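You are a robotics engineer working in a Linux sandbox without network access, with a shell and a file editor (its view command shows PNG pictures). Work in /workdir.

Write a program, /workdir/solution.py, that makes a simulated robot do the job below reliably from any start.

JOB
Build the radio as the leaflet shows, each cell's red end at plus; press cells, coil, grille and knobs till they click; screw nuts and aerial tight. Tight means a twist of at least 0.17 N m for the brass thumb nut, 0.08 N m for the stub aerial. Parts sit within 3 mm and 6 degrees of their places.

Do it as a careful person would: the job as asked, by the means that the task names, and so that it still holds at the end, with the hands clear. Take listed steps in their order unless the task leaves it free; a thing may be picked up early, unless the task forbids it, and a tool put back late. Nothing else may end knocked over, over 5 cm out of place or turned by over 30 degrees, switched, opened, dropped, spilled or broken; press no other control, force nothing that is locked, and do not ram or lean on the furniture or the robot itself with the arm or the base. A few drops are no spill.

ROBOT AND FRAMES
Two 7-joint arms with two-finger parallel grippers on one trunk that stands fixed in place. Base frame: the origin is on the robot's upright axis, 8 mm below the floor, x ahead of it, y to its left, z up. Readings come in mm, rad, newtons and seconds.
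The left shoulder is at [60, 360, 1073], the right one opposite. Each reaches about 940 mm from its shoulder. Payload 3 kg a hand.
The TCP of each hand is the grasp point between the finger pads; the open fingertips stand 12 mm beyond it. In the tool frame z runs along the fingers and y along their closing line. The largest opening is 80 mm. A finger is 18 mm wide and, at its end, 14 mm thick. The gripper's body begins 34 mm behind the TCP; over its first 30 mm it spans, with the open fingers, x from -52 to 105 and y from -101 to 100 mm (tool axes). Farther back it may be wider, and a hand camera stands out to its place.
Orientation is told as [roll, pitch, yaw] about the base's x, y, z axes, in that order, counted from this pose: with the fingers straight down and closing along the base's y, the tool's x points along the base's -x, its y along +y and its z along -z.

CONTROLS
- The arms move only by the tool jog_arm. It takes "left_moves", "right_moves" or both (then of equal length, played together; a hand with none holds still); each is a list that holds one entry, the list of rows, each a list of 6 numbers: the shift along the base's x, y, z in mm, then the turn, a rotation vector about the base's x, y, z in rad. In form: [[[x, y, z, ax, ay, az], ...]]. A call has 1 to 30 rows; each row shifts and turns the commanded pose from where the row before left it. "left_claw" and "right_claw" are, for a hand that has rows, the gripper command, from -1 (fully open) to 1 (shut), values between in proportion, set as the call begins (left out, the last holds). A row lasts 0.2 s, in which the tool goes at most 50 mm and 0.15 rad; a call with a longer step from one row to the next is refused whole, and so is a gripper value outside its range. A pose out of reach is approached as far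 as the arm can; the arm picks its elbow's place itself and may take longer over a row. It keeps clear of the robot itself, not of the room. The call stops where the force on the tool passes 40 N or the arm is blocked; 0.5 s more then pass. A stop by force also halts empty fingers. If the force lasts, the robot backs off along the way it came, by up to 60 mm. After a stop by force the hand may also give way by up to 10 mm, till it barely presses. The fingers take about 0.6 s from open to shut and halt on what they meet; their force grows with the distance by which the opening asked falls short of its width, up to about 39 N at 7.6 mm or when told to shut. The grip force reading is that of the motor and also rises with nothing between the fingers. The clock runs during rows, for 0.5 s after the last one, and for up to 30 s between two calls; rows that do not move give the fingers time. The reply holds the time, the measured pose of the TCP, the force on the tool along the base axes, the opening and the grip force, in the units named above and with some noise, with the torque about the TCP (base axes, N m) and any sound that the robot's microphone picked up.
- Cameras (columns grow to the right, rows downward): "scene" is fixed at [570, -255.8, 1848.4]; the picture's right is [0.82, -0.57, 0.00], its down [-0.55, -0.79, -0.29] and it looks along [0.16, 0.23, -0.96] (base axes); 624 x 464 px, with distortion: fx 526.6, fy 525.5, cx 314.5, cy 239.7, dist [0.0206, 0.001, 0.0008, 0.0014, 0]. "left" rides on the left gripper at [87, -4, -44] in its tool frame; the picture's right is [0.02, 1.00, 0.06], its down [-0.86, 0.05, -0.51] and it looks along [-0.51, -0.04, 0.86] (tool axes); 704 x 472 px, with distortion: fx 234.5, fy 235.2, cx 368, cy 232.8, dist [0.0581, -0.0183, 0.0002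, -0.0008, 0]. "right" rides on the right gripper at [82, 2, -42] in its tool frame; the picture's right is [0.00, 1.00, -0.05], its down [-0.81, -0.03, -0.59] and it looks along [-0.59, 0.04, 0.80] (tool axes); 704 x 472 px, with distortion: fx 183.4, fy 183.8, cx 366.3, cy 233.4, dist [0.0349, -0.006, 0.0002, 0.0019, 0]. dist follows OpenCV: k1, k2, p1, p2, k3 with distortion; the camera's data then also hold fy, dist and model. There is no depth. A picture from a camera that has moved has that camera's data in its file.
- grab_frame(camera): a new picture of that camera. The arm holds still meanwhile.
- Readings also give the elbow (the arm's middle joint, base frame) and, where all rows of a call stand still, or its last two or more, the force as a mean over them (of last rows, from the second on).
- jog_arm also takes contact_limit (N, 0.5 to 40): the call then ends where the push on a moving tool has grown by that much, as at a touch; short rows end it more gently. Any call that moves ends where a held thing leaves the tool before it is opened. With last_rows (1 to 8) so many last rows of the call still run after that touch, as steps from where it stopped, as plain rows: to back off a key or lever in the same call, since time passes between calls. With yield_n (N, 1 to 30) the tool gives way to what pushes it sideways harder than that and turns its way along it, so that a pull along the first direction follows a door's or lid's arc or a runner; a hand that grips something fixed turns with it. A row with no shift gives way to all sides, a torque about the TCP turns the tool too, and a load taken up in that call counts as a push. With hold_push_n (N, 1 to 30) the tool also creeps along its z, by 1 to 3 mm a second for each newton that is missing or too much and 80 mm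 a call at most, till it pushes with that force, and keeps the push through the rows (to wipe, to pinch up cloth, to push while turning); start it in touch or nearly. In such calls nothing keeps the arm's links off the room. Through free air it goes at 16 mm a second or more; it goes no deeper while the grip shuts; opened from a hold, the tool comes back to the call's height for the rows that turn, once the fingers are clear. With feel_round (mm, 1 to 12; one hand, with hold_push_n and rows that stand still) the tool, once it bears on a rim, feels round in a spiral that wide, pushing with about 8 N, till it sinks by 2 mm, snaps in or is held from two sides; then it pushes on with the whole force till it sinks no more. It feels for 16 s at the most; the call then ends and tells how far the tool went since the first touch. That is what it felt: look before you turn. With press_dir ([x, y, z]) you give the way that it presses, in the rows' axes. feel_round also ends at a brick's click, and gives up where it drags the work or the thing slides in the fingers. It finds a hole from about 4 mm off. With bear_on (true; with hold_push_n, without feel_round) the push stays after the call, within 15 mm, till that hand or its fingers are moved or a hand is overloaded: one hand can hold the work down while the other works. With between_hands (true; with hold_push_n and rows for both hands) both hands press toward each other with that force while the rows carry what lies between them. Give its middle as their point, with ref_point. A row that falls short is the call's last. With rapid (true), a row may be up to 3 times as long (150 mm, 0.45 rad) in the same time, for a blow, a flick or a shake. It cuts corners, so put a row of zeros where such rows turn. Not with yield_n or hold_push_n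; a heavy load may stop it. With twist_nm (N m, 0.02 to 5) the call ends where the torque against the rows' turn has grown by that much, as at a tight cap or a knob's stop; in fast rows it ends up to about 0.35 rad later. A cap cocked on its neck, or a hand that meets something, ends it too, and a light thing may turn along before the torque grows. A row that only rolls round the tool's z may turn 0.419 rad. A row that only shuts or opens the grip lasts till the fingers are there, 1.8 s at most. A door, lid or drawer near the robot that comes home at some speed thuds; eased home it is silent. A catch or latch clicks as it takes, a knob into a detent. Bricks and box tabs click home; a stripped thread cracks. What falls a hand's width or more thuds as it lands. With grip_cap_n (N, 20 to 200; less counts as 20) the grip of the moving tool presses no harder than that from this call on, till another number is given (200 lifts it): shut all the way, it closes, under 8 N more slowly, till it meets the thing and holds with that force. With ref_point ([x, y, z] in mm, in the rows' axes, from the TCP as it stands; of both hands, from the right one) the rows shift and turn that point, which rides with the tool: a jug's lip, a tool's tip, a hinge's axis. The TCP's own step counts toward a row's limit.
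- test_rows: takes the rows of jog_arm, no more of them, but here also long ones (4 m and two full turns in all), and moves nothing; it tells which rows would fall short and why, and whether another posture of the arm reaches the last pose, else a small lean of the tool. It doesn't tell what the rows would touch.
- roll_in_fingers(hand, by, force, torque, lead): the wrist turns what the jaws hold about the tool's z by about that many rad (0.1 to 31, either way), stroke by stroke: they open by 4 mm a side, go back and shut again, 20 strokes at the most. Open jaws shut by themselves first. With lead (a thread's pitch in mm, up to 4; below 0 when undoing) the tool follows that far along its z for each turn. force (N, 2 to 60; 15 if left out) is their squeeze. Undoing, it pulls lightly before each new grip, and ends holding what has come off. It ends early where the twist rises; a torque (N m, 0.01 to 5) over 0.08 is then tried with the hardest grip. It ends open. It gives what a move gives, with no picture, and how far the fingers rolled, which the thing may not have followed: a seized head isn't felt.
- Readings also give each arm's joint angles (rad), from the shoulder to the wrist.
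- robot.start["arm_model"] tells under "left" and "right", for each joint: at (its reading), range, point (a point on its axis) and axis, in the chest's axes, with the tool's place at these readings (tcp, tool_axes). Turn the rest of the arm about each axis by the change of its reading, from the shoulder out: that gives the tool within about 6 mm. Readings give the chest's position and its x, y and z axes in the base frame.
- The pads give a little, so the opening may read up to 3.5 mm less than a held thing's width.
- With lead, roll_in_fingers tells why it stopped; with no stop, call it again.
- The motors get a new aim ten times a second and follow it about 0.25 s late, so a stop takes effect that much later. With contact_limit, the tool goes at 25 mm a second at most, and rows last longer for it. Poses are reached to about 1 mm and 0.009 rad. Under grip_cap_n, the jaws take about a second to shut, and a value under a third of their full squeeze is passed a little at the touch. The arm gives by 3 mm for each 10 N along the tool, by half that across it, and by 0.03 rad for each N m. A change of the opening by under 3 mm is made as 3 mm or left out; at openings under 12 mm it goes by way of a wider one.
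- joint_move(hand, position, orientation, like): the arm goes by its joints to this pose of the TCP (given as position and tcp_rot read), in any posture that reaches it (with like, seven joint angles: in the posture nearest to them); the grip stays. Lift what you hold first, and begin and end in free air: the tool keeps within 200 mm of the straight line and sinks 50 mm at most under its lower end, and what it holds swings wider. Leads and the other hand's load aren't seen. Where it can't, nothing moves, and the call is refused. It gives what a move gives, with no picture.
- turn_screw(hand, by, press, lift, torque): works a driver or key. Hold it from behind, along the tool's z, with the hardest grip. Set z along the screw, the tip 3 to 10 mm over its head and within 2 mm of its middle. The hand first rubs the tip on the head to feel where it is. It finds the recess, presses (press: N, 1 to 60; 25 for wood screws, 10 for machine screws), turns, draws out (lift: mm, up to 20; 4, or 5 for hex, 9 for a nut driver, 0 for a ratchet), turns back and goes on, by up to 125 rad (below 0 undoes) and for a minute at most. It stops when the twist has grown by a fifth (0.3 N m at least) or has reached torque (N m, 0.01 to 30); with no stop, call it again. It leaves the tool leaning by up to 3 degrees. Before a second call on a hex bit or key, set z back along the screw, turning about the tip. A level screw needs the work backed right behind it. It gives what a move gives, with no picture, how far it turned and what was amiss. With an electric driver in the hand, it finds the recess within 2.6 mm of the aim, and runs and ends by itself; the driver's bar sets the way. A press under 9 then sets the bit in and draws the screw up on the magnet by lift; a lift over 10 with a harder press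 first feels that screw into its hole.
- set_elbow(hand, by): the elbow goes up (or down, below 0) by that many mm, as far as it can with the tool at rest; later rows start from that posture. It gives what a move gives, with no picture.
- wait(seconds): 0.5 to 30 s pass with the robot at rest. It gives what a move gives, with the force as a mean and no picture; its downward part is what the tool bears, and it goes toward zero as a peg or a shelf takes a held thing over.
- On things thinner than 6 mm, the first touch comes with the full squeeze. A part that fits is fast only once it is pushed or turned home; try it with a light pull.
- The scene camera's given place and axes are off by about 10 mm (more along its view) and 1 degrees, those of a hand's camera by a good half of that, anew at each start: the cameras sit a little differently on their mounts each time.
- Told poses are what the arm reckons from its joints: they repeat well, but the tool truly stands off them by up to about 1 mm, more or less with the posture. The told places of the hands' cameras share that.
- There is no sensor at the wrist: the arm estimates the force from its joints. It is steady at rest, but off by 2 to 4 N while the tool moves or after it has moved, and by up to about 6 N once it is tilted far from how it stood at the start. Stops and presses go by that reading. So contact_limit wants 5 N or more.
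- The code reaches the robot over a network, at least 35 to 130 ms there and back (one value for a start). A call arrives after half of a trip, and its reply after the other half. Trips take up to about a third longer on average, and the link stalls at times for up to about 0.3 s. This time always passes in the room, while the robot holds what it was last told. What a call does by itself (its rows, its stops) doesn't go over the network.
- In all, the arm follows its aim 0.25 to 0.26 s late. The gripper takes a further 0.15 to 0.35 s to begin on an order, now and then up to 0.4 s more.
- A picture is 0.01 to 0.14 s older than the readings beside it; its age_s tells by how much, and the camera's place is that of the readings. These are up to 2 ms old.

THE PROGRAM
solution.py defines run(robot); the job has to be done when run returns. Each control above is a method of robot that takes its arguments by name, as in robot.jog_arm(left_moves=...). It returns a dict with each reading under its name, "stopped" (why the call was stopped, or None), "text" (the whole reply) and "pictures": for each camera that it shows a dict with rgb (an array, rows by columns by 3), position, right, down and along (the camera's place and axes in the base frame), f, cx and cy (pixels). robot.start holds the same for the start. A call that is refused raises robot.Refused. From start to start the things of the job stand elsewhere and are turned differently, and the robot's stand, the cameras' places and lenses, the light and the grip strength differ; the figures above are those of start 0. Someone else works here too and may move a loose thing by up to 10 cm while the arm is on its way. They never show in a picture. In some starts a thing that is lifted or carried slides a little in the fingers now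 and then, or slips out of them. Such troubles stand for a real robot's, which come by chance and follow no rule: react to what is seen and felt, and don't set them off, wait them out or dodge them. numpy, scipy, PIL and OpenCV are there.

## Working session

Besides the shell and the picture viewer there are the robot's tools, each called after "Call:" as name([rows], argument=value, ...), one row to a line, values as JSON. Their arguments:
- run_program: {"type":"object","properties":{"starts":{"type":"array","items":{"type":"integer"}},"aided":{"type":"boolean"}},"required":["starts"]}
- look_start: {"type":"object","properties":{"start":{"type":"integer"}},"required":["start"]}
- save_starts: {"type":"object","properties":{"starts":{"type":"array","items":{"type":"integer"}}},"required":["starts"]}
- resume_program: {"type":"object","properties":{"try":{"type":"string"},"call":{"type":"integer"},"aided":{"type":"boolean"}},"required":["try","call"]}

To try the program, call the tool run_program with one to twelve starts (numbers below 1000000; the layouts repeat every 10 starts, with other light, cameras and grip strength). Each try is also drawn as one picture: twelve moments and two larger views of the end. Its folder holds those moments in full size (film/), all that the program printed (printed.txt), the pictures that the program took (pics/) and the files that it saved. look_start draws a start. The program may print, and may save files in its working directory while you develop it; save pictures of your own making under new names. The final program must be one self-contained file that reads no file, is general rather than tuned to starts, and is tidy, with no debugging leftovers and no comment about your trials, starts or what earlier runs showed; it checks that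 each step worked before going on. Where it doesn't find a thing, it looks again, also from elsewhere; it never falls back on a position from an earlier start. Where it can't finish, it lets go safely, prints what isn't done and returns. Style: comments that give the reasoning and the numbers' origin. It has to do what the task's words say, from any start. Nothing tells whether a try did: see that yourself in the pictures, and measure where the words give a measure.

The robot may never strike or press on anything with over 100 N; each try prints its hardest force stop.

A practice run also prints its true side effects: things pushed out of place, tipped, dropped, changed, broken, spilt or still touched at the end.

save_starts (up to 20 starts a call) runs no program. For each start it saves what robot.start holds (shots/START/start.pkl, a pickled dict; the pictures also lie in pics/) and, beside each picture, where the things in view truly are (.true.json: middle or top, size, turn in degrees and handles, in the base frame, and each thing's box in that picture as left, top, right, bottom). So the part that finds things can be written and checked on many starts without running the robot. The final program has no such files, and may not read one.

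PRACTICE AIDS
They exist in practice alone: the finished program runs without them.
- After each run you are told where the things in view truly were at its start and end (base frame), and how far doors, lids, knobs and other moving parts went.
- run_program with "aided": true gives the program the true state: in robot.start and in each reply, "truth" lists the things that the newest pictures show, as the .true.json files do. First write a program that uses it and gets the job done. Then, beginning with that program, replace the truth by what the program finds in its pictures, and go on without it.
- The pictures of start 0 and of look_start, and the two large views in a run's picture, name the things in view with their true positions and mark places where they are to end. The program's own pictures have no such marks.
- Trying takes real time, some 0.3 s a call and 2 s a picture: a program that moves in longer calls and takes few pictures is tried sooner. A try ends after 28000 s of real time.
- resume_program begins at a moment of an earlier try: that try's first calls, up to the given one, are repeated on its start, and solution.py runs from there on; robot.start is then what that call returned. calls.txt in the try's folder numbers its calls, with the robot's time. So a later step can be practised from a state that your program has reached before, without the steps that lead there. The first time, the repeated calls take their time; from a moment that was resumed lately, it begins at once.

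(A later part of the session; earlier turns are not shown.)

```bash
cd /workdir; sed -n 1985,2420p solution.py
```

```text
    def fit_cover(self, views, pose, reach):
        """Fits the shell that is on top. Returns its pose and the share of its edges that show."""
        cover = self.cover
        pose, support = fit_model(self.bench.furnish(views), cover.solids, pose, (reach, reach, 0, reach / 150),
                                  (reach, reach, 0.5, reach / 150), cover)
        # A scuffed bench has edges everywhere, but its colour shows on a fifth of a shell at most.
        skin = apply(pose, skin_of(cover.kind)[::7])
        bare = np.hstack([shows(view.paints_at(skin[view.sees(skin, cover)]), "bench") for view in views])
        return pose, support if bare.sum() < 0.4 * len(bare) else 0

    def measure_radio(self, views, reach):
        pose, support = self.fit_cover(views, self.cover.pose, reach)
        if support < 0.45 * self.bench.strictness["back"]:
            self.bench.last_seen.setdefault("back", self.back.place)
            raise Trouble("the radio isn't where it was")
        self.back.put(pose @ inv(self.cover.pose) @ self.back.pose)

    # ---- bringing the shells within reach

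    def in_the_way(self, shell, goal):
        """The loose things that the shell would sweep on its way to goal."""
        sweep = between(shell.pose, goal, 6)[1:]
        loose = [thing for thing in self.bench.things if thing is not shell and not thing.carrier]
        return [thing for thing in loose if length(thing.place - goal[:3, 3]) < 500 and
                min(gap(shell.kind, pose, footprint(thing.kind, thing.pose)).min() for pose in sweep) <
                min(12, gap(shell.kind, shell.pose, footprint(thing.kind, thing.pose)).min() - 1)]

    def clear_the_way(self, shell, goals, cost, grips):
        """Picks the best goal for a shell and moves small parts out of its way.

        Returns the goal and the best of grips(goal) to draw the shell there.
        """
        def total(goal):
            if cost(goal) == np.inf or self.bench.bare_round(footprint(shell.kind, goal)).min() < 10:
                return np.inf
            things = self.in_the_way(shell, goal)
            return (cost(goal) + length(goal[:3, 3] - shell.place) / 150
                    + sum(np.inf if thing.outline.radius > 100 else 1.5 for thing in things))

        totals = [total(goal) for goal in goals]
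        for goal in [goals[i] for i in np.argsort(totals) if totals[i] < np.inf]:
            if np.array_equal(goal, shell.pose):
                return goal, None
            things = self.in_the_way(shell, goal)
            grip = self.sliding_grip(shell, goal, grips(goal), things)
            if grip:
                # The hand needs its way free as well; a speaker's outline is about as wide as the fingers.
                sweep = [entry for pose in between(shell.pose, goal, 6)
                         for entry in ((shell.kind, pose), ("speaker", pose @ grip.local))]
                for thing in things:
                    self.shift(thing, self.serving_grips(thing, goal if shell is self.back else self.back.pose), sweep)
                grip = self.sliding_grip(shell, goal, grips(goal), [])
            if grip:
                return goal, grip
        raise Trouble(f"the {shell.kind} shell can't be drawn within reach")

    def serving_grips(self, thing, radio):
        """The grips that reach the next place of such a part, with the radio at this pose."""
        seat = next(step.seat for step in self.todo if step.kind == thing.kind)
        seats = [radio @ seat @ flat(0, 0, 0, turn) for turn in seat_turns(thing.kind)]
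        grips = fitting_grips(thing.kind)
        return [grip for grip in grips if any(in_reach(grip.hand, seat @ grip.local) for seat in seats)] or grips

    def reach_cost(self, radio, spare=10):
        """Counts the places that only the hand on the far side from their part reaches, with some mm to spare."""
        cost = 0
        for step in self.todo:
            tool = tool_pose(apply(radio @ step.seat, GRIPS[step.kind][0][0]), 0)
            hands = [hand for hand in SIDE if stretch_of(hand, tool) < EASY_STRETCH - spare]
            parts = self.bench.loose(step.kind)
            served = any(stretch_of(hand, tool_pose(part.place, 0)) < EASY_STRETCH or part.place[1] * SIDE[hand] > 0
                         for hand in hands for part in parts) or not parts
            cost += np.inf if not hands or step.kind == "front" and not served else 0 if served else 1.5
        return cost

    def place_radio(self):
        """Draws the back shell to where the hands reach all its places with the fingers down."""
        back = self.back
        square = yaw_of(back.pose) - wrap(yaw_of(back.pose) - np.pi / 2, np.pi)
        goals = [back.pose] + [flat(x, y, back.place[2], yaw) for x in range(590, 730, 12)
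                               for y in range(-90, 91, 15) for yaw in (yaw_of(back.pose), square)]
        grips = [grip for hand in SIDE for grip in grips_for(hand, WALL_GRIPS)]
        goal, grip = self.clear_the_way(back, goals, self.reach_cost, lambda _: grips)
        if grip:
            self.pinch(back, grip)
            start, tool = back.pose, self.arms.aim[grip.hand]
            self.go(grip.hand, goal @ inv(start) @ tool, step=10, swing=0.05)
            back.put(goal)
            self.arms.set_opening(grip.hand, PLAY)
            self.go(grip.hand, raised(self.arms.aim[grip.hand], 60))
            self.measure_radio([self.bench.look(grip.hand)], 8)

    def sliding_grip(self, shell, goal, grips, gone):
        """The grip that suits the whole way. Drawn from beside its middle, a shell would swing round."""
        riding = [thing for thing in self.bench.things if thing.fitted and shell is self.back]
        cloud, others = self.bench.cloud(*gone), self.bench.cloud(shell, *riding, *gone)
        way = goal[:3, 3] - shell.place

        def cost(grip):
            lever = abs(np.cross(way, (shell.pose @ grip.local)[:3, 3] - shell.place)[2]) / (length(way) + 10)
            return lever / 12 + self.taking_cost(grip, shell.pose, cloud, FULL_STRETCH) + sum(
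                self.taking_cost(grip, pose, others, FULL_STRETCH) for pose in between(shell.pose, goal, 4)[1:])

        return cheapest(grips, cost)[0]

    def draw_front(self, front, later):
        """Draws the front shell to where one of the later grips reaches it, with the fingertips on its face."""
        def grips(goal):
            # The fingertips bear 30 mm ahead of the middle, so that the shell trails straight.
            ahead = 30 * unit(inv(front.pose)[:3, :3] @ (goal[:3, 3] - front.place))
            ways = [((ahead[0], min(ahead[1], -15), FACE + TIP + 8), ALL_ROUND, 40)]
            return [grip for hand in SIDE for grip in grips_for(hand, ways, (0, 0.3, -0.3, -0.55, -0.8))]

        def cost(goal):
            return 0 if any(in_reach(grip.hand, goal @ grip.local, EASY_STRETCH - 14) for grip in later) else np.inf

        goals = [frame((x, y, 0)) @ front.pose for x in range(-265, 1, 15) for y in range(-90, 151, 20)]
        goal, grip = self.clear_the_way(front, goals, cost, grips)
        hand, arms = grip.hand, self.arms
        self.approach(front, grip)
        self.go(hand, front.pose @ grip.local)
        if not self.lower(hand, 14):
            raise Trouble("the fingertips found no front shell under them")
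        start = arms.aim[hand]
        self.go(hand, frame(goal[:3, 3] - front.place) @ start, step=8, hold_push_n=6, press_dir=[0, 0, -1])
        front.put(frame(np.r_[arms.pose(hand)[:2, 3] - start[:2, 3], 0]) @ front.pose)
        self.go(hand, raised(arms.aim[hand], 90))
        if not self.bench.refit([self.bench.look(hand)], front, 20):
            self.lose(front)


# ---------------------------------------------------------------- building

# A part that doesn't go in is lifted and tried again a little aside, since rubbing it round
# would drag the light radio along. The tightest holes leave about 0.7 mm of play.
ASIDE = [np.zeros(3)] * 2 + [radius * np.array([np.cos(angle), np.sin(angle), 0])
                             for radius in (0.9, 1.8) for angle in np.arange(5) * 0.8 * np.pi + radius]
PITCH = 1.0  # of both threads
# What counts as tight (N m), and the twist asked for: well over that, as the arm only estimates it.
TWISTS = {"nut": (0.17, 0.3), "aerial": (0.08, 0.13)}
ATTEMPTS = 12
# The last two are what a fit or a search ends in when the pictures show nothing at all for it to work on.
SETBACKS = (Trouble, ValueError, IndexError)


class Builder(Workshop):
    """Builds the radio, step by step."""

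    # ---- taking up a part

    def seating(self, step, grip, cloud):
        """The best of the part's equal poses in its seat for this grip, and its cost."""
        lift = 0 if step.finish == "screw" else step.rests
        return cheapest([step.seat @ flat(0, 0, 0, turn) for turn in seat_turns(step.kind)], lambda seat: self.cost(
            grip.hand, raised(self.back.pose @ seat @ grip.local, lift), grip.width + 2, cloud))

    def plan(self, step, thing):
        """The best grip that serves both to take and to fit the part, its cost, and all that serve to fit it."""
        cloud, options = self.bench.cloud(thing), []
        for hand in SIDE:
            grips = grips_for(hand, GRIPS[step.kind])
            # A round part can be seated with any heading, whichever it was taken with.
            seats = [self.seating(step, grip, cloud)[1] for grip in (grips[:1] if thing.outline.is_round else grips)]
            options += [(grip, cost) for grip, cost in zip(grips, itertools.cycle(seats)) if cost < np.inf]
        best, cost = cheapest(options, lambda option: option[1] + self.taking_cost(option[0], thing.pose, cloud))
        # A part with hardly room for the fingers beside it is better moved first.
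        return best[0] if best and cost - best[1] < 8 else None, cost, [grip for grip, _ in options]

    def choose(self, step):
        """A part for this step and a grip, after bringing the part to where it can be taken."""
        for _ in range(6):
            parts = self.bench.loose(step.kind)
            if not parts:
                raise Trouble(f"the {step.kind} isn't to be seen")
            # Whatever has fallen is stood on the bench first, since it may lie in the way.
            fallen = [thing for thing in self.bench.things[1:] if not thing.fitted and self.bench.is_tumbled(thing)]
            if fallen:
                self.shift(fallen[0], self.serving_grips(fallen[0], self.back.pose))
                continue
            thing, grip, _, later = min(((thing, *self.plan(step, thing)) for thing in parts), key=lambda plan: plan[2])
            if grip:
                return thing, grip
            if not later or step.kind == "front" and self.reach_cost(self.back.pose, 0) == np.inf:
                self.place_radio()
            elif step.kind == "front":
                self.draw_front(thing, later)
            else:
                self.shift(thing, later)
        raise Trouble(f"the {step.kind} can't be taken where it lies")

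    def check_inside(self, hand):
        """Before the radio is shut, checks that the parts that merely lie in it are still in their places."""
        views = [self.look_from(hand, tool_pose(self.back.place + UP * 150, bearing(hand, self.back.place) + turn))
                 for turn in (-0.7, 0.7)]
        self.measure_radio(views, 5)
        for thing in [thing for thing in self.bench.things if thing.fitted and not thing.fitted.finish]:
            seat = thing.local
            self.check_seated(views, thing, seat)
            thing.local = seat

    def check_seated(self, views, thing, seat):
        if not self.measure_seated(views, thing, seat, 0) or self.height_over(thing, seat) > 2.5:
            self.lose(thing)

    def check_shafts(self, view, front):
        """Takes the front shell off again if a shaft stands out too far: its board has jumped off the pegs."""
        for kind, place in SHAFTS.items():
            # A shaft ends 13.5 mm over the face, and looks a third darker than that.
            beyond = apply(front.pose, np.array([(*place, FACE + 14.5), (*place, FACE + 15.5)]))
            aside = 6.5 * unit(np.cross(beyond[0] - view.camera[:3, 3], UP))
            left, middle, right = (view.sample(view.project(beyond + side * aside)).mean() for side in (-1, 0, 1))
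            if middle < 0.8 * min(left, right):
                self.shift(front, self.serving_grips(front, self.back.pose))
                raise Trouble(f"the {kind} has come off its pegs")

    def lose(self, thing):
        if thing.fitted:
            self.todo.insert(0, thing.fitted)
        super().lose(thing)

    def grip_in_place(self, thing, pose):
        cloud = self.bench.cloud(thing)
        return cheapest(fitting_grips(thing.kind), lambda grip: self.cost(
            grip.hand, pose @ grip.local, grip.width, cloud, FULL_STRETCH))[0]

    def already_in(self, step):
        """A part that rests in this step's guides, as after a slip right over them, and a grip for it."""
        for thing, turn in itertools.product(self.bench.loose(step.kind), seat_turns(step.kind)):
            off = inv(self.back.pose @ step.seat @ flat(0, 0, 0, turn)) @ thing.pose
            askew = tilt_of(off) if thing.outline.is_round else length(turn_between(np.eye(4), off))
            # So far down a stud, a part is on the thread however it looks, and can't be lifted off.
            slack = 3 if step.finish == "screw" else 1
            if length(off[:2, 3]) < 2 * slack and off[2, 3] < step.rests + 2 and askew < 0.07 * slack:
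                seat = step.seat @ flat(0, 0, 0, turn)
                grip = self.grip_in_place(thing, raised(self.back.pose @ seat, step.rests))
                if not grip:
                    raise Trouble(f"no hand reaches the {thing.kind} in its place")
                thing.put(raised(self.back.pose @ seat, max(0, off[2, 3])), self.on_radio)
                return thing, grip, seat
        return None

    # ---- putting it in

    def height_over(self, thing, seat):
        return thing.place[2] - (self.back.pose @ seat)[2, 3]

    def insert(self, step, thing, hand, seat):
        """Lowers the held part until it rests in its guides."""
        arms = self.arms
        for aside in ASIDE:
            self.travel(hand, raised(self.back.pose @ seat @ inv(thing.local), step.entry + slide_of(step.kind)))
            view = self.bench.look(hand)
            self.check_hold(hand, view)
            if step.kind != "front":  # that hides the radio, which was measured just before
                self.measure_radio([view], 4)
            goal = frame(aside + UP * (step.entry + 2.5)) @ self.back.pose @ seat @ inv(thing.local)
            self.go(hand, goal, step=6)
            arms.settle(hand, goal)
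            # A part that merely lies in its place is pushed only where it meets something on the way.
            if self.lower(hand, step.entry - step.rests + (4 if step.finish else 2.5)) or step.finish:
                self.push(hand, 6)
            if step.finish == "screw":
                # Turned back a little under a push, a thread's mouth settles onto the stud.
                turns = [arms.aim[hand] @ flat(0, 0, 0, -0.13 * steps) for steps in (1, 2, 3, 2, 1, 0, 0, 0)]
                arms.jog(hand, turns, hold_push_n=9, press_dir=[0, 0, -1])
            # Heights are known to about 1 mm, and a part that has missed its guides stands 4 mm higher.
            height = self.height_over(thing, seat)
            if height < step.rests + 2.3 and not self.has_slipped(hand):
                return
            self.go(hand, raised(arms.aim[hand], 6 + max(0, step.entry - height)), step=6)
        raise Trouble(f"the {step.kind} doesn't go into its place")

    def press(self, thing, hand):
        """Presses the part with the shut fingertips, ever harder. Returns whether it was heard to snap home."""
        arms, top = self.arms, thing.outline.middle[2] + thing.outline.height / 2
        above = tool_pose(thing.place + UP * (top + TIP + 6), heading_of(arms.aim[hand]))
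        self.go(hand, raised(arms.aim[hand], above[2, 3] - arms.aim[hand][2, 3]), above, step=10)
        if not arms.snaps:
            arms.set_opening(hand, 0)
            self.lower(hand, 20)
        # Push fits take 5 to about 25 N. The force reading may be 4 N off, so the last steps go on
        # past the control's 30 N by the arm's give, about 2.5 N each.
        for force in (12, 18, 24, 30, None, None):
            if not arms.snaps and force:
                self.push(hand, force, rows=8)
            elif not arms.snaps:
                self.push(hand, 30, rows=3)
                arms.jog(hand, [raised(arms.aim[hand], -3)] * 3)
        return arms.snaps > 0

    def press_again(self):
        """After a pop, presses the parts in the open that can have sprung loose, till as many have clicked."""
        for thing in [thing for thing in self.bench.things if thing.fitted and thing.fitted.finish == "press"]:
            in_doubt = self.arms.pops > 0 and thing.place[2] > self.cover.place[2] + 10
            grip = in_doubt and self.grip_in_place(thing, raised(thing.pose, thing.fitted.rests))
            if grip:
                seat = thing.local
                self.approach(thing, grip)
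                self.arms.snaps = 0
                self.arms.pops -= self.press(thing, grip.hand)
                self.rise(grip.hand, 65)
                thing.local = seat
        self.arms.snaps, self.arms.pops = 0, 0

    def screw(self, thing, hand, seat, grip):
        """Turns the part down its thread until it is tight."""
        arms, (tight, twist) = self.arms, TWISTS[thing.kind]
        heading, before = heading_of(arms.aim[hand]), self.height_over(thing, seat)
        self.held[hand] = None
        thing.put(thing.pose, self.on_radio)
        # Under a light squeeze the pads slide round the thin aerial before the twist is felt, so it grows each time.
        for squeeze in range(22, 60, 5):
            # The hand follows the pitch blindly, so it is given no more turns than leave the fingertips free.
            turns = np.clip(self.height_over(thing, seat) / PITCH + 1, 1.5, 3)
            stop = arms.roll(hand, by=float(2 * np.pi * turns), lead=PITCH, force=squeeze, torque=twist)
            self.go(hand, tool_pose(arms.aim[hand][:3, 3], heading))
            view = self.bench.look(hand)
            self.measure_radio([view], 3)
            if not self.measure_seated([view], thing, seat, max(0, self.height_over(thing, seat) - turns * PITCH / 2)):
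                self.lose(thing)
            height = self.height_over(thing, seat)
            reached = re.search(r"at about ([\d.]+) N m", stop)
            if height < 2 and ("torque asked" in stop or reached and float(reached[1]) > 1.3 * tight):
                return
            if height > 2 and height > before - 0.7:
                raise Trouble(f"the {thing.kind} doesn't run down its thread")
            before = height
            goal = tool_pose(thing.place + UP * grip.local[2, 3], heading)
            self.go(hand, goal)
            arms.settle(hand, goal)
        raise Trouble(f"the {thing.kind} doesn't get tight")

    def measure_seated(self, views, thing, seat, height):
        """Measures how high a part stands in its seat, beginning at height. Returns whether it is there."""
        tip = 1e-6 if thing.outline.is_round else 0.01
        pose, support = fit_model(views, thing.solids, raised(self.back.pose @ seat, height), (0, 0, 4),
                                  (0.5, 0.5, 4, tip), thing)
        there = support > 0.35 * self.bench.strictness[thing.kind]
        if there:
            thing.put(pose, self.on_radio)
        return there

    def bring(self, step):
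        """Takes a part for this step and lowers it into its guides."""
        thing, grip = self.choose(step)
        if step.kind == "front":
            self.check_inside(grip.hand)
        seat, _ = self.seating(step, grip, self.bench.cloud(thing))
        if seat is None:
            raise Trouble(f"the hand doesn't reach the place of the {step.kind}")
        self.take(thing, grip)
        self.arms.snaps = 0
        self.insert(step, thing, grip.hand, seat)
        if step.finish != "screw":
            self.release(grip.hand, 4 if step.kind == "cell" else 6, self.on_radio)  # the cells lie close together
        return thing, grip, seat

    def fit(self, step):
        found = self.already_in(step)
        thing, grip, seat = found or self.bring(step)
        hand = grip.hand
        if found:
            (self.take if step.finish == "screw" else self.approach)(thing, grip)
        if step.finish == "screw":
            self.screw(thing, hand, seat, grip)
        elif step.finish == "press" and not self.press(thing, hand):
            raise Trouble(f"the {thing.kind} doesn't click")
        self.rise(hand, 65)
        if not step.finish:
            view = self.bench.look(hand)
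            self.check_seated([view], thing, seat)
            if step.kind == "front":
                self.check_shafts(view, thing)
        thing.put(self.back.pose @ seat, self.on_radio)
        thing.fitted, self.arms.snaps = step, 0

    # ---- the whole job

    def let_go(self):
        """Puts down what the hands hold and lifts them clear."""
        for hand in SIDE:
            if self.held[hand] and not self.has_slipped(hand):
                with contextlib.suppress(Trouble):
                    self.put_back(hand)
            thing = self.held[hand]
            if thing:
                if not self.has_slipped(hand):  # it is left on whatever lies under it
                    depth = heights_of(thing.kind, thing.pose).min() - self.bench.level + 2
                    self.arms.move(hand, raised(self.arms.aim[hand], -depth), step=4, contact_limit=6)
                self.release(hand, PLAY)
                # The hand runs on by some 45 mm before a slip is noticed.
                self.bench.strike_off(thing, 45 * unit(self.home.get(thing.kind, thing.pose)[:3, 3] - thing.place))
            if self.arms.aim[hand][2, 3] < self.bench.level + 130:
                if self.arms.state[hand + "_grip_force"] > 10:
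                    self.arms.set_opening(hand, self.arms.opening(hand) + 6)
                lift = self.bench.level + 130 - self.arms.aim[hand][2, 3]
                self.arms.move(hand, within_reach(hand, raised(self.arms.aim[hand], lift), FULL_STRETCH), step=20)

    def attempt(self, action):
        """Tries an action several times, clearing up and looking again in between."""
        for round_ in range(ATTEMPTS):
            try:
                if round_:
                    self.let_go()
                if round_ and self.bench.things:
                    self.take_stock(round_ - 1)
                return action(round_)
            except SETBACKS as trouble:
                print(f"Trying again: {trouble}.")
        raise Trouble("no attempt worked")

    def set_up(self):
        self.attempt(self.survey)
        self.attempt(lambda _: self.place_radio())

    def build(self):
        self.set_up()
        while self.todo:
            self.attempt(lambda _: self.fit(self.todo[0]))
            self.todo.pop(0)
            self.attempt(lambda _: self.press_again())

    def withdraw(self):
        for hand in SIDE:
            self.park(hand)


def run(robot):
    builder = Builder(robot)
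    for stage in (builder.build, builder.let_go, builder.withdraw):
        try:
            stage()
        except SETBACKS as trouble:
            print(f"Given up: {trouble}.")
    print("Not fitted: " + ", ".join(step.kind for step in builder.todo) if builder.todo else "The radio is built.")
```

Call:
run_program(starts=[1800,1801,1802,1803,1804,1805,1806,1807,1808,1809])

```text
start 1800: the program ran to its end; ended at 956 s after 564 calls; force stops 0; side effects: none; picture: runs/054_start1800/film.png
truly, at the start (base frame, mm): radio back shell middle [747.0, -40.0, 766.0], turned -104.0 degrees; red choke middle [652.0, -223.0, 751.0], turned 122.0 degrees; round radio speaker middle [793.0, 118.0, 752.0], turned -81.0 degrees; blue radio board middle [784.0, 282.0, 762.0], turned -101.0 degrees; green radio board middle [846.0, 207.0, 762.0], turned -83.0 degrees; radio front shell middle [901.0, -325.0, 759.0], turned -118.0 degrees; copper aerial coil middle [645.0, 253.0, 745.0], turned -68.0 degrees; purple laptop cell middle [600.0, 155.0, 746.0], turned -112.0 degrees; purple laptop cell middle [675.0, 170.0, 746.0], turned -102.0 degrees; brass thumb nut middle [629.0, -186.0, 745.0], turned -92.0 degrees; brass thumb nut middle [594.0, -290.0, 745.0], turned -104.0 degrees; black speaker grille middle [906.0, 108.0, 745.0], turned -114.0 degrees; red radio knob middle [736.0, 136.0, 746.0], turned -97.0 degrees; white radio knob middle [766.0, -273.0, 746.0], turned -51.0 degrees; stub aerial middle [658.0, -370.0, 772.0], turned -116.0 degrees; green screwdriver middle [804.0, -490.0, 749.0], turned -9.0 degrees
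truly, at the end (base frame, mm): radio back shell middle [651.0, -32.0, 766.0], turned -90.0 degrees; red choke middle [662.0, -212.0, 751.0], turned 135.0 degrees; round radio speaker middle [793.0, 118.0, 752.0], turned -81.0 degrees; blue radio board middle [784.0, 282.0, 762.0], turned -101.0 degrees; green radio board middle [846.0, 207.0, 762.0], turned -83.0 degrees; radio front shell middle [901.0, -325.0, 759.0], turned -118.0 degrees; copper aerial coil middle [701.0, 30.0, 758.0], turned -90.0 degrees; purple laptop cell middle [659.0, -52.0, 758.0], turned -90.0 degrees; purple laptop cell middle [694.0, -52.0, 758.0], turned -90.0 degrees; brass thumb nut middle [629.0, -186.0, 745.0], turned -92.0 degrees; brass thumb nut middle [594.0, -290.0, 745.0], turned -104.0 degrees; black speaker grille middle [906.0, 108.0, 745.0], turned -114.0 degrees; red radio knob middle [736.0, 136.0, 746.0], turned -97.0 degrees; white radio knob middle [766.0, -273.0, 746.0], turned -51.0 degrees; stub aerial middle [658.0, -370.0, 772.0], turned -116.0 degrees; round silver motor middle [631.0, -574.0, 764.0], turned -84.0 degrees
Trying again: the fingers shut to 23.7 mm on the choke.
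Trying again: the fingers shut to 23.7 mm on the choke.
Trying again: the fingers shut to 24.0 mm on the choke.
Trying again: the fingers shut to 24.0 mm on the choke.
Trying again: the fingers shut to 24.0 mm on the choke.
Trying again: the fingers shut to 24.0 mm on the choke.
Trying again: the fingers shut to 23.7 mm on the choke.
Trying again: the fingers shut to 24.0 mm on the choke.
Trying again: the fingers shut to 24.0 mm on the choke.
Trying again: the fingers shut to 23.7 mm on the choke.
Trying again: the fingers shut to 23.7 mm on the choke.
Trying again: the fingers shut to 24.0 mm on the choke.
Given up: no attempt worked.
Not fitted: choke, speaker, green board, blue board, front, nut, nut, grille, red knob, white knob, aerial

start 1801: the program ran to its end; ended at 1378 s after 648 calls; force stops 0; side effects: none; picture: runs/054_start1801/film.png
truly, at the start (base frame, mm): radio back shell middle [792.0, 19.0, 761.0], turned -107.0 degrees; red choke middle [742.0, -219.0, 746.0], turned 34.0 degrees; round radio speaker middle [802.0, 250.0, 747.0], turned -89.0 degrees; blue radio board middle [743.0, 330.0, 757.0], turned -69.0 degrees; green radio board middle [843.0, 332.0, 757.0], turned -126.0 degrees; radio front shell middle [867.0, -260.0, 754.0], turned -79.0 degrees; copper aerial coil middle [596.0, -109.0, 740.0], turned 83.0 degrees; purple laptop cell middle [577.0, 107.0, 741.0], turned 110.0 degrees; purple laptop cell middle [669.0, 302.0, 741.0], turned -88.0 degrees; brass thumb nut middle [581.0, 284.0, 740.0], turned -76.0 degrees; brass thumb nut middle [672.0, -138.0, 740.0], turned -60.0 degrees; black speaker grille middle [889.0, 253.0, 740.0], turned -84.0 degrees; red radio knob middle [648.0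, 232.0, 741.0], turned -102.0 degrees; white radio knob middle [642.0, -248.0, 741.0], turned -76.0 degrees; stub aerial middle [663.0, -320.0, 767.0], turned -57.0 degrees; porcelain lamp holder middle [735.0, 548.0, 747.0], turned -123.0 degrees
truly, at the end (base frame, mm): radio back shell middle [708.0, 28.0, 761.0], turned -106.0 degrees; radio front shell middle [707.0, 28.0, 770.0], turned -106.0 degrees; brass thumb nut middle [686.0, 141.0, 785.0], turned -93.0 degrees; brass thumb nut middle [729.0, -84.0, 785.0], turned -73.0 degrees; black speaker grille middle [725.0, 88.0, 783.0], turned -86.0 degrees; red radio knob middle [670.0, 27.0, 787.0], turned -118.0 degrees; white radio knob middle [652.0, -36.0, 787.0], turned -63.0 degrees; stub aerial middle [783.0, 110.0, 814.0], turned -26.0 degrees; round silver motor middle [627.0, -551.0, 759.0], turned -121.0 degrees; porcelain lamp holder middle [738.0, 625.0, 747.0], turned -105.0 degrees; porcelain lamp holder middle [735.0, 548.0, 747.0], turned -123.0 degrees; teal block battery middle [692.0, -462.0, 756.0], turned -116.0 degrees; white phone charger middle [753.0, -547.0, 746.0], turned -55.0 degrees; tall blue capacitor middle [827.0, -592.0, 753.0], turned -94.0 degrees; black lamp collar middle [825.0, 694.0, 747.0], turned -87.0 degrees; blue marker middle [843.0, -500.0, 742.0], turned 6.0 degrees
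Trying again: the blue board isn't where it was.
The radio is built.

start 1802: the program ran to its end; ended at 1227 s after 629 calls; force stops 0; side effects: none; picture: runs/054_start1802/film.png
truly, at the start (base frame, mm): radio back shell middle [731.0, -1.0, 765.0], turned -85.0 degrees; red choke middle [693.0, -159.0, 750.0], turned -68.0 degrees; round radio speaker middle [779.0, 185.0, 751.0], turned -90.0 degrees; blue radio board middle [754.0, 301.0, 761.0], turned -78.0 degrees; green radio board middle [847.0, 336.0, 761.0], turned -76.0 degrees; radio front shell middle [839.0, -281.0, 758.0], turned -89.0 degrees; copper aerial coil middle [613.0, 127.0, 744.0], turned -76.0 degrees; purple laptop cell middle [587.0, 253.0, 745.0], turned -105.0 degrees; purple laptop cell middle [699.0, 273.0, 745.0], turned -75.0 degrees; brass thumb nut middle [593.0, -164.0, 744.0], turned -81.0 degrees; brass thumb nut middle [677.0, -230.0, 744.0], turned -106.0 degrees; black speaker grille middle [872.0, 194.0, 744.0], turned -73.0 degrees; red radio knob middle [713.0, -212.0, 745.0], turned -110.0 degrees; white radio knob middle [683.0, 156.0, 745.0], turned -61.0 degrees; stub aerial middle [597.0, -308.0, 771.0], turned -114.0 degrees
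truly, at the end (base frame, mm): radio back shell middle [638.0, -2.0, 765.0], turned -89.0 degrees; green radio board middle [604.0, -81.0, 769.0], turned -89.0 degrees; radio front shell middle [638.0, -2.0, 774.0], turned -89.0 degrees; brass thumb nut middle [584.0, 99.0, 789.0], turned -84.0 degrees; brass thumb nut middle [692.0, -103.0, 789.0], turned -133.0 degrees; black speaker grille middle [637.0, 60.0, 786.0], turned -87.0 degrees; red radio knob middle [603.0, -14.0, 791.0], turned -154.0 degrees; white radio knob middle [604.0, -81.0, 791.0], turned -60.0 degrees; stub aerial middle [686.0, 99.0, 818.0], turned -82.0 degrees; round silver motor middle [671.0, -556.0, 763.0], turned -140.0 degrees; porcelain lamp holder middle [702.0, 596.0, 751.0], turned -76.0 degrees; teal block battery middle [639.0, -471.0, 760.0], turned -58.0 degrees; porcelain lamp holder middle [722.0, 689.0, 751.0], turned -33.0 degrees; white phone charger middle [760.0, -583.0, 750.0], turned -62.0 degrees; green screwdriver middle [806.0, -452.0, 748.0], turned 6.0 degrees; tall blue capacitor middle [833.0, -564.0, 757.0], turned -103.0 degrees
The radio is built.

start 1803: the program ran to its end; ended at 1290 s after 632 calls; force stops 0; side effects: none; picture: runs/054_start1803/film.png
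truly, at the start (base frame, mm): radio back shell middle [669.0, 46.0, 764.0], turned -90.0 degrees; red choke middle [729.0, -127.0, 749.0], turned 85.0 degrees; round radio speaker middle [776.0, 247.0, 750.0], turned -75.0 degrees; blue radio board middle [767.0, 340.0, 760.0], turned -93.0 degrees; green radio board middle [890.0, 302.0, 760.0], turned -67.0 degrees; radio front shell middle [846.0, -239.0, 757.0], turned -82.0 degrees; copper aerial coil middle [684.0, 348.0, 743.0], turned 101.0 degrees; purple laptop cell middle [556.0, 332.0, 744.0], turned -86.0 degrees; purple laptop cell middle [565.0, 135.0, 744.0], turned 80.0 degrees; brass thumb nut middle [810.0, -52.0, 743.0], turned -110.0 degrees; brass thumb nut middle [627.0, -225.0, 743.0], turned -41.0 degrees; black speaker grille middle [818.0, 184.0, 743.0], turned -64.0 degrees; red radio knob middle [634.0, -152.0, 744.0], turned -97.0 degrees; white radio knob middle [671.0, 250.0, 744.0], turned -95.0 degrees; stub aerial middle [632.0, -297.0, 770.0], turned -121.0 degrees; teal block battery middle [681.0, -523.0, 759.0], turned -20.0 degrees
truly, at the end (base frame, mm): radio back shell middle [670.0, 44.0, 764.0], turned -91.0 degrees; radio front shell middle [670.0, 44.0, 773.0], turned -91.0 degrees; brass thumb nut middle [720.0, -59.0, 788.0], turned -140.0 degrees; brass thumb nut middle [619.0, 147.0, 788.0], turned -15.0 degrees; black speaker grille middle [671.0, 106.0, 785.0], turned -95.0 degrees; red radio knob middle [634.0, 33.0, 790.0], turned -84.0 degrees; white radio knob middle [633.0, -34.0, 790.0], turned -110.0 degrees; stub aerial middle [722.0, 143.0, 817.0], turned -82.0 degrees; round silver motor middle [633.0, -593.0, 762.0], turned -147.0 degrees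; teal block battery middle [681.0, -523.0, 759.0], turned -20.0 degrees; porcelain lamp holder middle [697.0, 588.0, 750.0], turned -142.0 degrees; white phone charger middle [746.0, -537.0, 749.0], turned -71.0 degrees; black lamp collar middle [778.0, 656.0, 750.0], turned -138.0 degrees; tall blue capacitor middle [814.0, -576.0, 756.0], turned -64.0 degrees; white pocket tray middle [810.0, -761.0, 746.0], turned -87.0 degrees; blue marker middle [855.0, -499.0, 745.0], turned -9.0 degrees
Trying again: the speaker isn't where it was.
The radio is built.

start 1804: the program ran to its end; ended at 1316 s after 681 calls; force stops 0; side effects: none; picture: runs/054_start1804/film.png
truly, at the start (base frame, mm): radio back shell middle [771.0, -98.0, 761.0], turned -83.0 degrees; red choke middle [617.0, -169.0, 747.0], turned 42.0 degrees; round radio speaker middle [807.0, 117.0, 748.0], turned -90.0 degrees; blue radio board middle [903.0, 231.0, 758.0], turned -74.0 degrees; green radio board middle [763.0, 229.0, 758.0], turned -123.0 degrees; radio front shell middle [853.0, -377.0, 755.0], turned -92.0 degrees; copper aerial coil middle [677.0, 230.0, 741.0], turned -114.0 degrees; purple laptop cell middle [696.0, 117.0, 742.0], turned 84.0 degrees; purple laptop cell middle [609.0, 154.0, 742.0], turned 88.0 degrees; brass thumb nut middle [613.0, -218.0, 741.0], turned -81.0 degrees; brass thumb nut middle [635.0, -278.0, 741.0], turned -86.0 degrees; black speaker grille middle [894.0, 141.0, 741.0], turned -99.0 degrees; red radio knob middle [735.0, 63.0, 742.0], turned -100.0 degrees; white radio knob middle [727.0, -332.0, 742.0], turned -104.0 degrees; stub aerial middle [613.0, -330.0, 768.0], turned -108.0 degrees; teal block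 battery middle [665.0, -560.0, 757.0], turned -101.0 degrees
truly, at the end (base frame, mm): radio back shell middle [675.0, -65.0, 761.0], turned -91.0 degrees; blue radio board middle [639.0, -77.0, 766.0], turned -91.0 degrees; radio front shell middle [675.0, -66.0, 771.0], turned -91.0 degrees; brass thumb nut middle [726.0, -168.0, 785.0], turned -94.0 degrees; brass thumb nut middle [624.0, 37.0, 785.0], turned -68.0 degrees; black speaker grille middle [676.0, -4.0, 783.0], turned -114.0 degrees; red radio knob middle [639.0, -77.0, 788.0], turned -115.0 degrees; white radio knob middle [639.0, -142.0, 788.0], turned -105.0 degrees; stub aerial middle [727.0, 34.0, 815.0], turned -77.0 degrees; round silver motor middle [622.0, -616.0, 760.0], turned -149.0 degrees; teal block battery middle [665.0, -560.0, 757.0], turned -101.0 degrees; white phone charger middle [709.0, -637.0, 747.0], turned -79.0 degrees; green screwdriver middle [814.0, -535.0, 745.0], turned 7.0 degrees; tall blue capacitor middle [814.0, -677.0, 754.0], turned -89.0 degrees; porcelain lamp holder middle [794.0, 454.0, 748.0], turned -52.0 degrees; blue marker middle [856.0, -596.0, 743.0], turned 9.0 degrees
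The radio is built.

start 1805: the program ran to its end; ended at 1259 s after 626 calls; force stops 0; side effects: none; picture: runs/054_start1805/film.png
truly, at the start (base frame, mm): radio back shell middle [729.0, -70.0, 753.0], turned -87.0 degrees; red choke middle [726.0, -253.0, 739.0], turned 141.0 degrees; round radio speaker middle [869.0, 49.0, 740.0], turned -84.0 degrees; blue radio board middle [758.0, 221.0, 750.0], turned -44.0 degrees; green radio board middle [841.0, 244.0, 750.0], turned -95.0 degrees; radio front shell middle [922.0, -328.0, 747.0], turned -80.0 degrees; copper aerial coil middle [607.0, -324.0, 733.0], turned 15.0 degrees; purple laptop cell middle [604.0, 183.0, 734.0], turned -126.0 degrees; purple laptop cell middle [670.0, 212.0, 734.0], turned -83.0 degrees; brass thumb nut middle [587.0, -151.0, 733.0], turned -96.0 degrees; brass thumb nut middle [636.0, 87.0, 733.0], turned -105.0 degrees; black speaker grille middle [890.0, 154.0, 733.0], turned -93.0 degrees; red radio knob middle [742.0, 89.0, 734.0], turned -52.0 degrees; white radio knob middle [643.0, -219.0, 734.0], turned -110.0 degrees; stub aerial middle [739.0, -405.0, 760.0], turned -95.0 degrees; teal block battery middle [697.0, -521.0, 749.0], turned -53.0 degrees
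truly, at the end (base frame, mm): radio back shell middle [684.0, -62.0, 753.0], turned -90.0 degrees; blue radio board middle [647.0, -75.0, 758.0], turned -89.0 degrees; radio front shell middle [684.0, -62.0, 763.0], turned -90.0 degrees; brass thumb nut middle [632.0, 40.0, 777.0], turned -20.0 degrees; brass thumb nut middle [736.0, -164.0, 777.0], turned -155.0 degrees; black speaker grille middle [684.0, 0.0, 775.0], turned -62.0 degrees; red radio knob middle [647.0, -75.0, 780.0], turned -38.0 degrees; white radio knob middle [648.0, -140.0, 780.0], turned -141.0 degrees; stub aerial middle [734.0, 38.0, 807.0], turned -57.0 degrees; round silver motor middle [626.0, -680.0, 752.0], turned -82.0 degrees; teal block battery middle [697.0, -521.0, 749.0], turned -53.0 degrees; white phone charger middle [764.0, -681.0, 739.0], turned -56.0 degrees; green screwdriver middle [803.0, -545.0, 737.0], turned 48.0 degrees; tall blue capacitor middle [814.0, -647.0, 746.0], turned -84.0 degrees; blue marker middle [894.0, -604.0, 735.0], turned 1.0 degrees; brown switch dome middle [922.0, 525.0, 738.0], turned -62.0 degrees
The radio is built.

start 1806: the program ran to its end; ended at 1240 s after 573 calls; force stops 0; side effects: none; picture: runs/054_start1806/film.png
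truly, at the start (base frame, mm): radio back shell middle [659.0, -7.0, 764.0], turned -76.0 degrees; red choke middle [529.0, -186.0, 749.0], turned -61.0 degrees; round radio speaker middle [752.0, 199.0, 750.0], turned -90.0 degrees; blue radio board middle [915.0, 137.0, 760.0], turned -99.0 degrees; green radio board middle [720.0, 322.0, 760.0], turned -79.0 degrees; radio front shell middle [770.0, -268.0, 757.0], turned -73.0 degrees; copper aerial coil middle [554.0, 246.0, 743.0], turned 76.0 degrees; purple laptop cell middle [670.0, 270.0, 744.0], turned 111.0 degrees; purple laptop cell middle [589.0, 180.0, 744.0], turned -97.0 degrees; brass thumb nut middle [573.0, -69.0, 743.0], turned -120.0 degrees; brass thumb nut middle [518.0, -239.0, 743.0], turned -70.0 degrees; black speaker grille middle [836.0, 71.0, 743.0], turned -90.0 degrees; red radio knob middle [526.0, 33.0, 744.0], turned -83.0 degrees; white radio knob middle [638.0, -212.0, 744.0], turned -119.0 degrees; stub aerial middle [644.0, -308.0, 770.0], turned -114.0 degrees; porcelain lamp holder middle [730.0, 573.0, 750.0], turned -144.0 degrees
truly, at the end (base frame, mm): radio back shell middle [660.0, -8.0, 764.0], turned -76.0 degrees; blue radio board middle [628.0, -28.0, 768.0], turned -76.0 degrees; radio front shell middle [661.0, -7.0, 773.0], turned -77.0 degrees; brass thumb nut middle [735.0, -95.0, 788.0], turned -75.0 degrees; brass thumb nut middle [586.0, 79.0, 788.0], turned -56.0 degrees; black speaker grille middle [646.0, 54.0, 785.0], turned -61.0 degrees; red radio knob middle [628.0, -28.0, 790.0], turned -160.0 degrees; white radio knob middle [644.0, -91.0, 790.0], turned -105.0 degrees; stub aerial middle [686.0, 102.0, 817.0], turned -65.0 degrees;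 round silver motor middle [542.0, -571.0, 762.0], turned -148.0 degrees; white phone charger middle [651.0, -584.0, 749.0], turned -79.0 degrees; teal block battery middle [615.0, -504.0, 759.0], turned -56.0 degrees; tall blue capacitor middle [713.0, -623.0, 756.0], turned -70.0 degrees; dark red scent bottle middle [773.0, -635.0, 769.0], turned -103.0 degrees; green screwdriver middle [747.0, -460.0, 747.0], turned 36.0 degrees; blue marker middle [787.0, -535.0, 745.0], turned 12.0 degrees
Trying again: the blue board isn't where it was.
The radio is built.

start 1807: the program ran to its end; ended at 1381 s after 715 calls; force stops 0; side effects: none; picture: runs/054_start1807/film.png
truly, at the start (base frame, mm): radio back shell middle [804.0, -55.0, 761.0], turned -82.0 degrees; red choke middle [656.0, -88.0, 746.0], turned -106.0 degrees; round radio speaker middle [742.0, 112.0, 747.0], turned -69.0 degrees; blue radio board middle [776.0, 261.0, 757.0], turned -68.0 degrees; green radio board middle [904.0, 241.0, 757.0], turned -80.0 degrees; radio front shell middle [874.0, -351.0, 754.0], turned -105.0 degrees; copper aerial coil middle [662.0, -188.0, 740.0], turned 177.0 degrees; purple laptop cell middle [616.0, 131.0, 741.0], turned -93.0 degrees; purple laptop cell middle [653.0, 232.0, 741.0], turned -22.0 degrees; brass thumb nut middle [636.0, -256.0, 740.0], turned -62.0 degrees; brass thumb nut middle [686.0, 126.0, 740.0], turned -105.0 degrees; black speaker grille middle [854.0, 126.0, 740.0], turned -102.0 degrees; red radio knob middle [761.0, -258.0, 741.0], turned -95.0 degrees; white radio knob middle [670.0, 44.0, 741.0], turned -91.0 degrees; stub aerial middle [710.0, -328.0, 767.0], turned -133.0 degrees; teal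 block battery middle [709.0, -549.0, 756.0], turned -121.0 degrees
truly, at the end (base frame, mm): radio back shell middle [699.0, -73.0, 761.0], turned -81.0 degrees; round radio speaker middle [689.0, -12.0, 759.0], turned -32.0 degrees; blue radio board middle [666.0, -91.0, 765.0], turned -81.0 degrees; green radio board middle [676.0, -156.0, 765.0], turned -81.0 degrees; radio front shell middle [700.0, -73.0, 770.0], turned -81.0 degrees; brass thumb nut middle [766.0, -166.0, 785.0], turned -88.0 degrees; brass thumb nut middle [632.0, 20.0, 785.0], turned -120.0 degrees; black speaker grille middle [690.0, -12.0, 782.0], turned -123.0 degrees; red radio knob middle [666.0, -91.0, 787.0], turned -52.0 degrees; white radio knob middle [676.0, -156.0, 787.0], turned -111.0 degrees; stub aerial middle [734.0, 33.0, 814.0], turned -97.0 degrees; round silver motor middle [678.0, -651.0, 759.0], turned -61.0 degrees; teal block battery middle [709.0, -549.0, 756.0], turned -121.0 degrees; porcelain lamp holder middle [739.0, 605.0, 747.0], turned -96.0 degrees; porcelain lamp holder middle [723.0, 529.0, 747.0], turned -137.0 degrees; white phone charger middle [833.0, -607.0, 746.0], turned -92.0 degrees
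The radio is built.

start 1808: the program ran to its end; ended at 1203 s after 548 calls; force stops 0; side effects: none; picture: runs/054_start1808/film.png
truly, at the start (base frame, mm): radio back shell middle [708.0, 21.0, 755.0], turned -80.0 degrees; red choke middle [643.0, -170.0, 740.0], turned -92.0 degrees; round radio speaker middle [763.0, 207.0, 741.0], turned -92.0 degrees; blue radio board middle [880.0, 256.0, 751.0], turned -93.0 degrees; green radio board middle [816.0, 330.0, 751.0], turned -58.0 degrees; radio front shell middle [799.0, -242.0, 748.0], turned -84.0 degrees; copper aerial coil middle [577.0, -125.0, 734.0], turned -164.0 degrees; purple laptop cell middle [516.0, 265.0, 735.0], turned -85.0 degrees; purple laptop cell middle [641.0, 304.0, 735.0], turned -28.0 degrees; brass thumb nut middle [588.0, 163.0, 734.0], turned -69.0 degrees; brass thumb nut middle [566.0, -167.0, 734.0], turned -93.0 degrees; black speaker grille middle [837.0, 112.0, 734.0], turned -61.0 degrees; red radio knob middle [619.0, -253.0, 735.0], turned -101.0 degrees; white radio knob middle [629.0, 195.0, 735.0], turned -67.0 degrees; stub aerial middle [575.0, -283.0, 761.0], turned -117.0 degrees; green screwdriver middle [800.0, -446.0, 738.0], turned -6.0 degrees
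truly, at the end (base frame, mm): radio back shell middle [698.0, 14.0, 755.0], turned -79.0 degrees; radio front shell middle [697.0, 14.0, 764.0], turned -78.0 degrees; brass thumb nut middle [769.0, -76.0, 779.0], turned -99.0 degrees; brass thumb nut middle [627.0, 104.0, 779.0], turned -80.0 degrees; black speaker grille middle [685.0, 75.0, 776.0], turned -34.0 degrees; red radio knob middle [665.0, -4.0, 781.0], turned -89.0 degrees; white radio knob middle [678.0, -70.0, 781.0], turned -86.0 degrees; stub aerial middle [726.0, 122.0, 808.0], turned -90.0 degrees; round silver motor middle [585.0, -581.0, 753.0], turned -135.0 degrees; teal block battery middle [646.0, -559.0, 750.0], turned -70.0 degrees; porcelain lamp holder middle [643.0, 660.0, 741.0], turned -134.0 degrees; white phone charger middle [697.0, -531.0, 740.0], turned -69.0 degrees; porcelain lamp holder middle [721.0, 550.0, 741.0], turned -94.0 degrees; black lamp collar middle [737.0, 638.0, 741.0], turned -106.0 degrees; tall blue capacitor middle [805.0, -600.0, 747.0], turned -91.0 degrees; brown switch dome middle [815.0, 574.0, 739.0], turned -74.0 degrees
The radio is built.

start 1809: the program ran to its end; ended at 1301 s after 599 calls; force stops 0; side effects: none; picture: runs/054_start1809/film.png
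truly, at the start (base frame, mm): radio back shell middle [725.0, 78.0, 765.0], turned -102.0 degrees; red choke middle [602.0, -75.0, 750.0], turned -79.0 degrees; round radio speaker middle [781.0, 242.0, 751.0], turned -101.0 degrees; blue radio board middle [929.0, 292.0, 761.0], turned 63.0 degrees; green radio board middle [844.0, 351.0, 761.0], turned 87.0 degrees; radio front shell middle [857.0, -258.0, 758.0], turned -109.0 degrees; copper aerial coil middle [605.0, 84.0, 744.0], turned -84.0 degrees; purple laptop cell middle [549.0, 342.0, 745.0], turned -91.0 degrees; purple laptop cell middle [653.0, 316.0, 745.0], turned -33.0 degrees; brass thumb nut middle [579.0, -147.0, 744.0], turned -91.0 degrees; brass thumb nut middle [666.0, -210.0, 744.0], turned -85.0 degrees; black speaker grille middle [862.0, 200.0, 744.0], turned -62.0 degrees; red radio knob middle [637.0, -178.0, 745.0], turned -79.0 degrees; white radio knob middle [705.0, 253.0, 745.0], turned -116.0 degrees; stub aerial middle [693.0, -268.0, 771.0], turned -51.0 degrees; green screwdriver middle [854.0, -421.0, 748.0], turned 6.0 degrees
truly, at the end (base frame, mm): radio back shell middle [697.0, 61.0, 765.0], turned -101.0 degrees; radio front shell middle [697.0, 60.0, 774.0], turned -101.0 degrees; brass thumb nut middle [665.0, 171.0, 789.0], turned -70.0 degrees; brass thumb nut middle [728.0, -49.0, 789.0], turned -127.0 degrees; black speaker grille middle [708.0, 121.0, 786.0], turned -88.0 degrees; red radio knob middle [660.0, 56.0, 791.0], turned -60.0 degrees; white radio knob middle [647.0, -10.0, 791.0], turned -112.0 degrees; stub aerial middle [765.0, 149.0, 818.0], turned -14.0 degrees; round silver motor middle [642.0, -587.0, 763.0], turned -95.0 degrees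; teal block battery middle [687.0, -515.0, 760.0], turned -125.0 degrees; white phone charger middle [740.0, -582.0, 750.0], turned -85.0 degrees; porcelain lamp holder middle [740.0, 640.0, 751.0], turned -45.0 degrees; porcelain lamp holder middle [736.0, 729.0, 751.0], turned -111.0 degrees; black lamp collar middle [807.0, 678.0, 751.0], turned -119.0 degrees; tall blue capacitor middle [883.0, -583.0, 757.0], turned -114.0 degrees; white pocket tray middle [828.0, -754.0, 747.0], turned -86.0 degrees
The radio is built.
```

```bash
cd /workdir; grep -n "choke" solution.py; grep -n "fingers shut to" -B32 -A12 solution.py; ls runs/054_start1800/pics | head -100 | tr '\n' ' '; sed -n 100,150p runs/054_start1800/calls.txt | cut -c1-200
```

```text
233:# long side from the speaker to the choke, their y toward the coil.
287:    "choke": [box(0, 0, 27.5, 23.5, 0, 22.8, ("grey", None), "tsf"),
303:SQUAT = ("choke", "speaker", "nut", "grille", "red knob", "white knob")
307:    "coil": box(0, 0, 52, 15.5, -7.5, 7.5), "cell": box(0, 0, 65, 18, -8.5, 8.5), "choke": box(0, 0, 28, 24, 0, 26),
1065:KIT = ["back", "front", "coil", "cell", "cell", "choke", "speaker", "blue board", "green board",
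1335:    "choke": [((x, 0, 26), LENGTHWISE, 24) for x in (-4, 4)] + [((0, 0, 26), CROSSWISE, 28)],
1351:    "choke": [way for side in (-7, 0, 7) for z in (6, 13, 19)
1837:    + [Step("choke", flat(*CHOKE_AT, 4.3), 7, 0, None), Step("speaker", flat(*SPEAKER_AT, 12), 5, 0, None)]
1853:    return ALL_ROUND if OUTLINES[kind].is_round else LENGTHWISE if kind in ("coil", "choke") else (0,)
1599-            if view.sees(skin, thing).sum() > 0.4 * view.in_picture(skin)[1].sum():
1600-                views.append(view)
1601-                if not bench.refit([view], thing, reach):
1602-                    self.lose(thing)
1603-        bench.refit(views, thing, 0)
1604-        bench.check_side(views, thing)
1605-
1606-    def lose(self, thing):
1607-        if thing.kind != "back":
1608-            self.bench.strike_off(thing)
1609-        raise Trouble(f"the {thing.kind} isn't where it was")
1610-
1611-    def pinch(self, thing, grip):
1612-        """Brings the fingers down round the thing and shuts them."""
1613-        arms, hand = self.arms, grip.hand
1614-        self.approach(thing, grip)
1615-        goal = thing.pose @ grip.local
1616-        self.misses.append(goal)
1617-        arms.set_opening(hand, grip.width + grip.play)
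1618-        self.go(hand, within_reach(hand, withdrawn(goal, arms.aim[hand][2, 3] - goal[2, 3]), FULL_STRETCH))
1619-        # A touch within 3.5 mm of the goal is the bench, whose height is known to about 1 mm.
1620-        if arms.move(hand, goal, step=4, contact_limit=7) and arms.pose(hand)[2, 3] > goal[2, 3] + 3.5:
1621-            raise Trouble(f"the fingers met something on the way down to the {thing.kind}")
1622-        arms.settle(hand, raised(goal, max(0, arms.aim[hand][2, 3] - goal[2, 3])), 0.7)
1623-        self.shut(thing, grip)
1624-        self.misses.pop()
1625-
1626-    def shut(self, thing, grip):
1627-        held = self.arms.set_opening(grip.hand, 0)
1628-        # The pads give, so the opening reads up to 3.5 mm less than the width.
1629-        if not max(grip.width - 4 if grip.stance is UPRIGHT else 2, 1) < held < grip.width + 2:
1630-            self.arms.set_opening(grip.hand, max(grip.width, held) + grip.play)
1631:            raise Trouble(f"the fingers shut to {held} mm on the {thing.kind}")
1632-
1633-    def take(self, thing, grip):
1634-        self.pinch(thing, grip)
1635-        if not self.bench.is_tumbled(thing):
1636-            self.home[thing.kind] = thing.pose
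1637-        self.carry(thing, grip)
1638-
1639-    def carry(self, thing, grip):
1640-        """Notes that the thing rides on the hand, whose fingers have brought it to their middle and square to them."""
1641-        local = inv(grip.local)
1642-        local[[0, 2], 3] = (inv(self.arms.pose(grip.hand)) @ thing.pose)[[0, 2], 3]
1643-        thing.local, thing.carrier = local, functools.partial(self.arms.pose, grip.hand)
000_left.json 000_left.png 000_right.json 000_right.png 000_scene.json 000_scene.png 006_left.json 006_left.png 010_left.json 010_left.png 013_left.json 013_left.png 018_right.json 018_right.png 022_right.json 022_right.png 025_right.json 025_right.png 029_right.json 029_right.png 033_right.json 033_right.png 037_right.json 037_right.png 041_right.json 041_right.png 047_left.json 047_left.png 051_left.json 051_left.png 055_left.json 055_left.png 059_left.json 059_left.png 066_right.json 066_right.png 069_right.json 069_right.png 081_right.json 081_right.png 087_left.json 087_left.png 091_left.json 091_left.png 104_left.json 104_left.png 113_left.json 113_left.png 129_left.json 129_left.png 133_left.json 133_left.png 145_left.json 145_left.png 165_left.json 165_left.png 168_left.json 168_left.png 178_left.json 178_left.png 196_right.json 196_right.png 199_right.json 199_right.png 211_left.json 211_left.png 214_left.json 214_left.png 217_left.json 217_left.png 222_right.json 222_right.png 225_right.json 225_right.png 228_right.json 228_right.png 233_right.json 233_right.png 236_right.json 236_right.png 247_left.json 247_left.png 250_left.json 250_left.png 253_left.json 253_left.png 259_right.json 259_right.png 262_right.json 262_right.png 265_right.json 265_right.png 270_right.json 270_right.png 273_right.json 273_right.png 286_left.json 286_left.png 289_left.json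 289_left.png 100 175.5 s jog_arm
101 177.8 s jog_arm
102 179.2 s jog_arm
103 181.3 s jog_arm
104 182.5 s jog_arm
105 183.3 s jog_arm
106 183.4 s grab_frame
107 184.7 s jog_arm
108 185.5 s jog_arm
109 185.7 s grab_frame
110 187.0 s jog_arm
111 187.8 s jog_arm
112 189.6 s jog_arm
113 190.6 s jog_arm
114 191.7 s jog_arm
115 192.9 s jog_arm
116 194.0 s jog_arm
117 196.9 s jog_arm
118 197.7 s jog_arm
119 198.5 s jog_arm
120 198.6 s grab_frame
121 199.8 s jog_arm
122 200.8 s jog_arm
123 201.8 s jog_arm
124 202.8 s jog_arm
125 203.8 s jog_arm
126 204.8 s jog_arm
127 206.9 s jog_arm
128 208.7 s jog_arm
129 210.3 s jog_arm
130 211.7 s jog_arm
131 213.0 s jog_arm
132 214.8 s jog_arm
133 217.0 s jog_arm
134 218.4 s jog_arm
135 221.2 s jog_arm
136 222.4 s jog_arm
137 223.2 s jog_arm
138 223.3 s grab_frame
139 224.6 s jog_arm
140 225.5 s jog_arm
141 225.6 s grab_frame
142 226.9 s jog_arm
143 227.7 s jog_arm
144 229.6 s jog_arm
145 230.8 s jog_arm
146 232.4 s jog_arm
147 235.6 s jog_arm
148 236.4 s jog_arm
149 237.2 s jog_arm
150 237.3 s grab_frame
```

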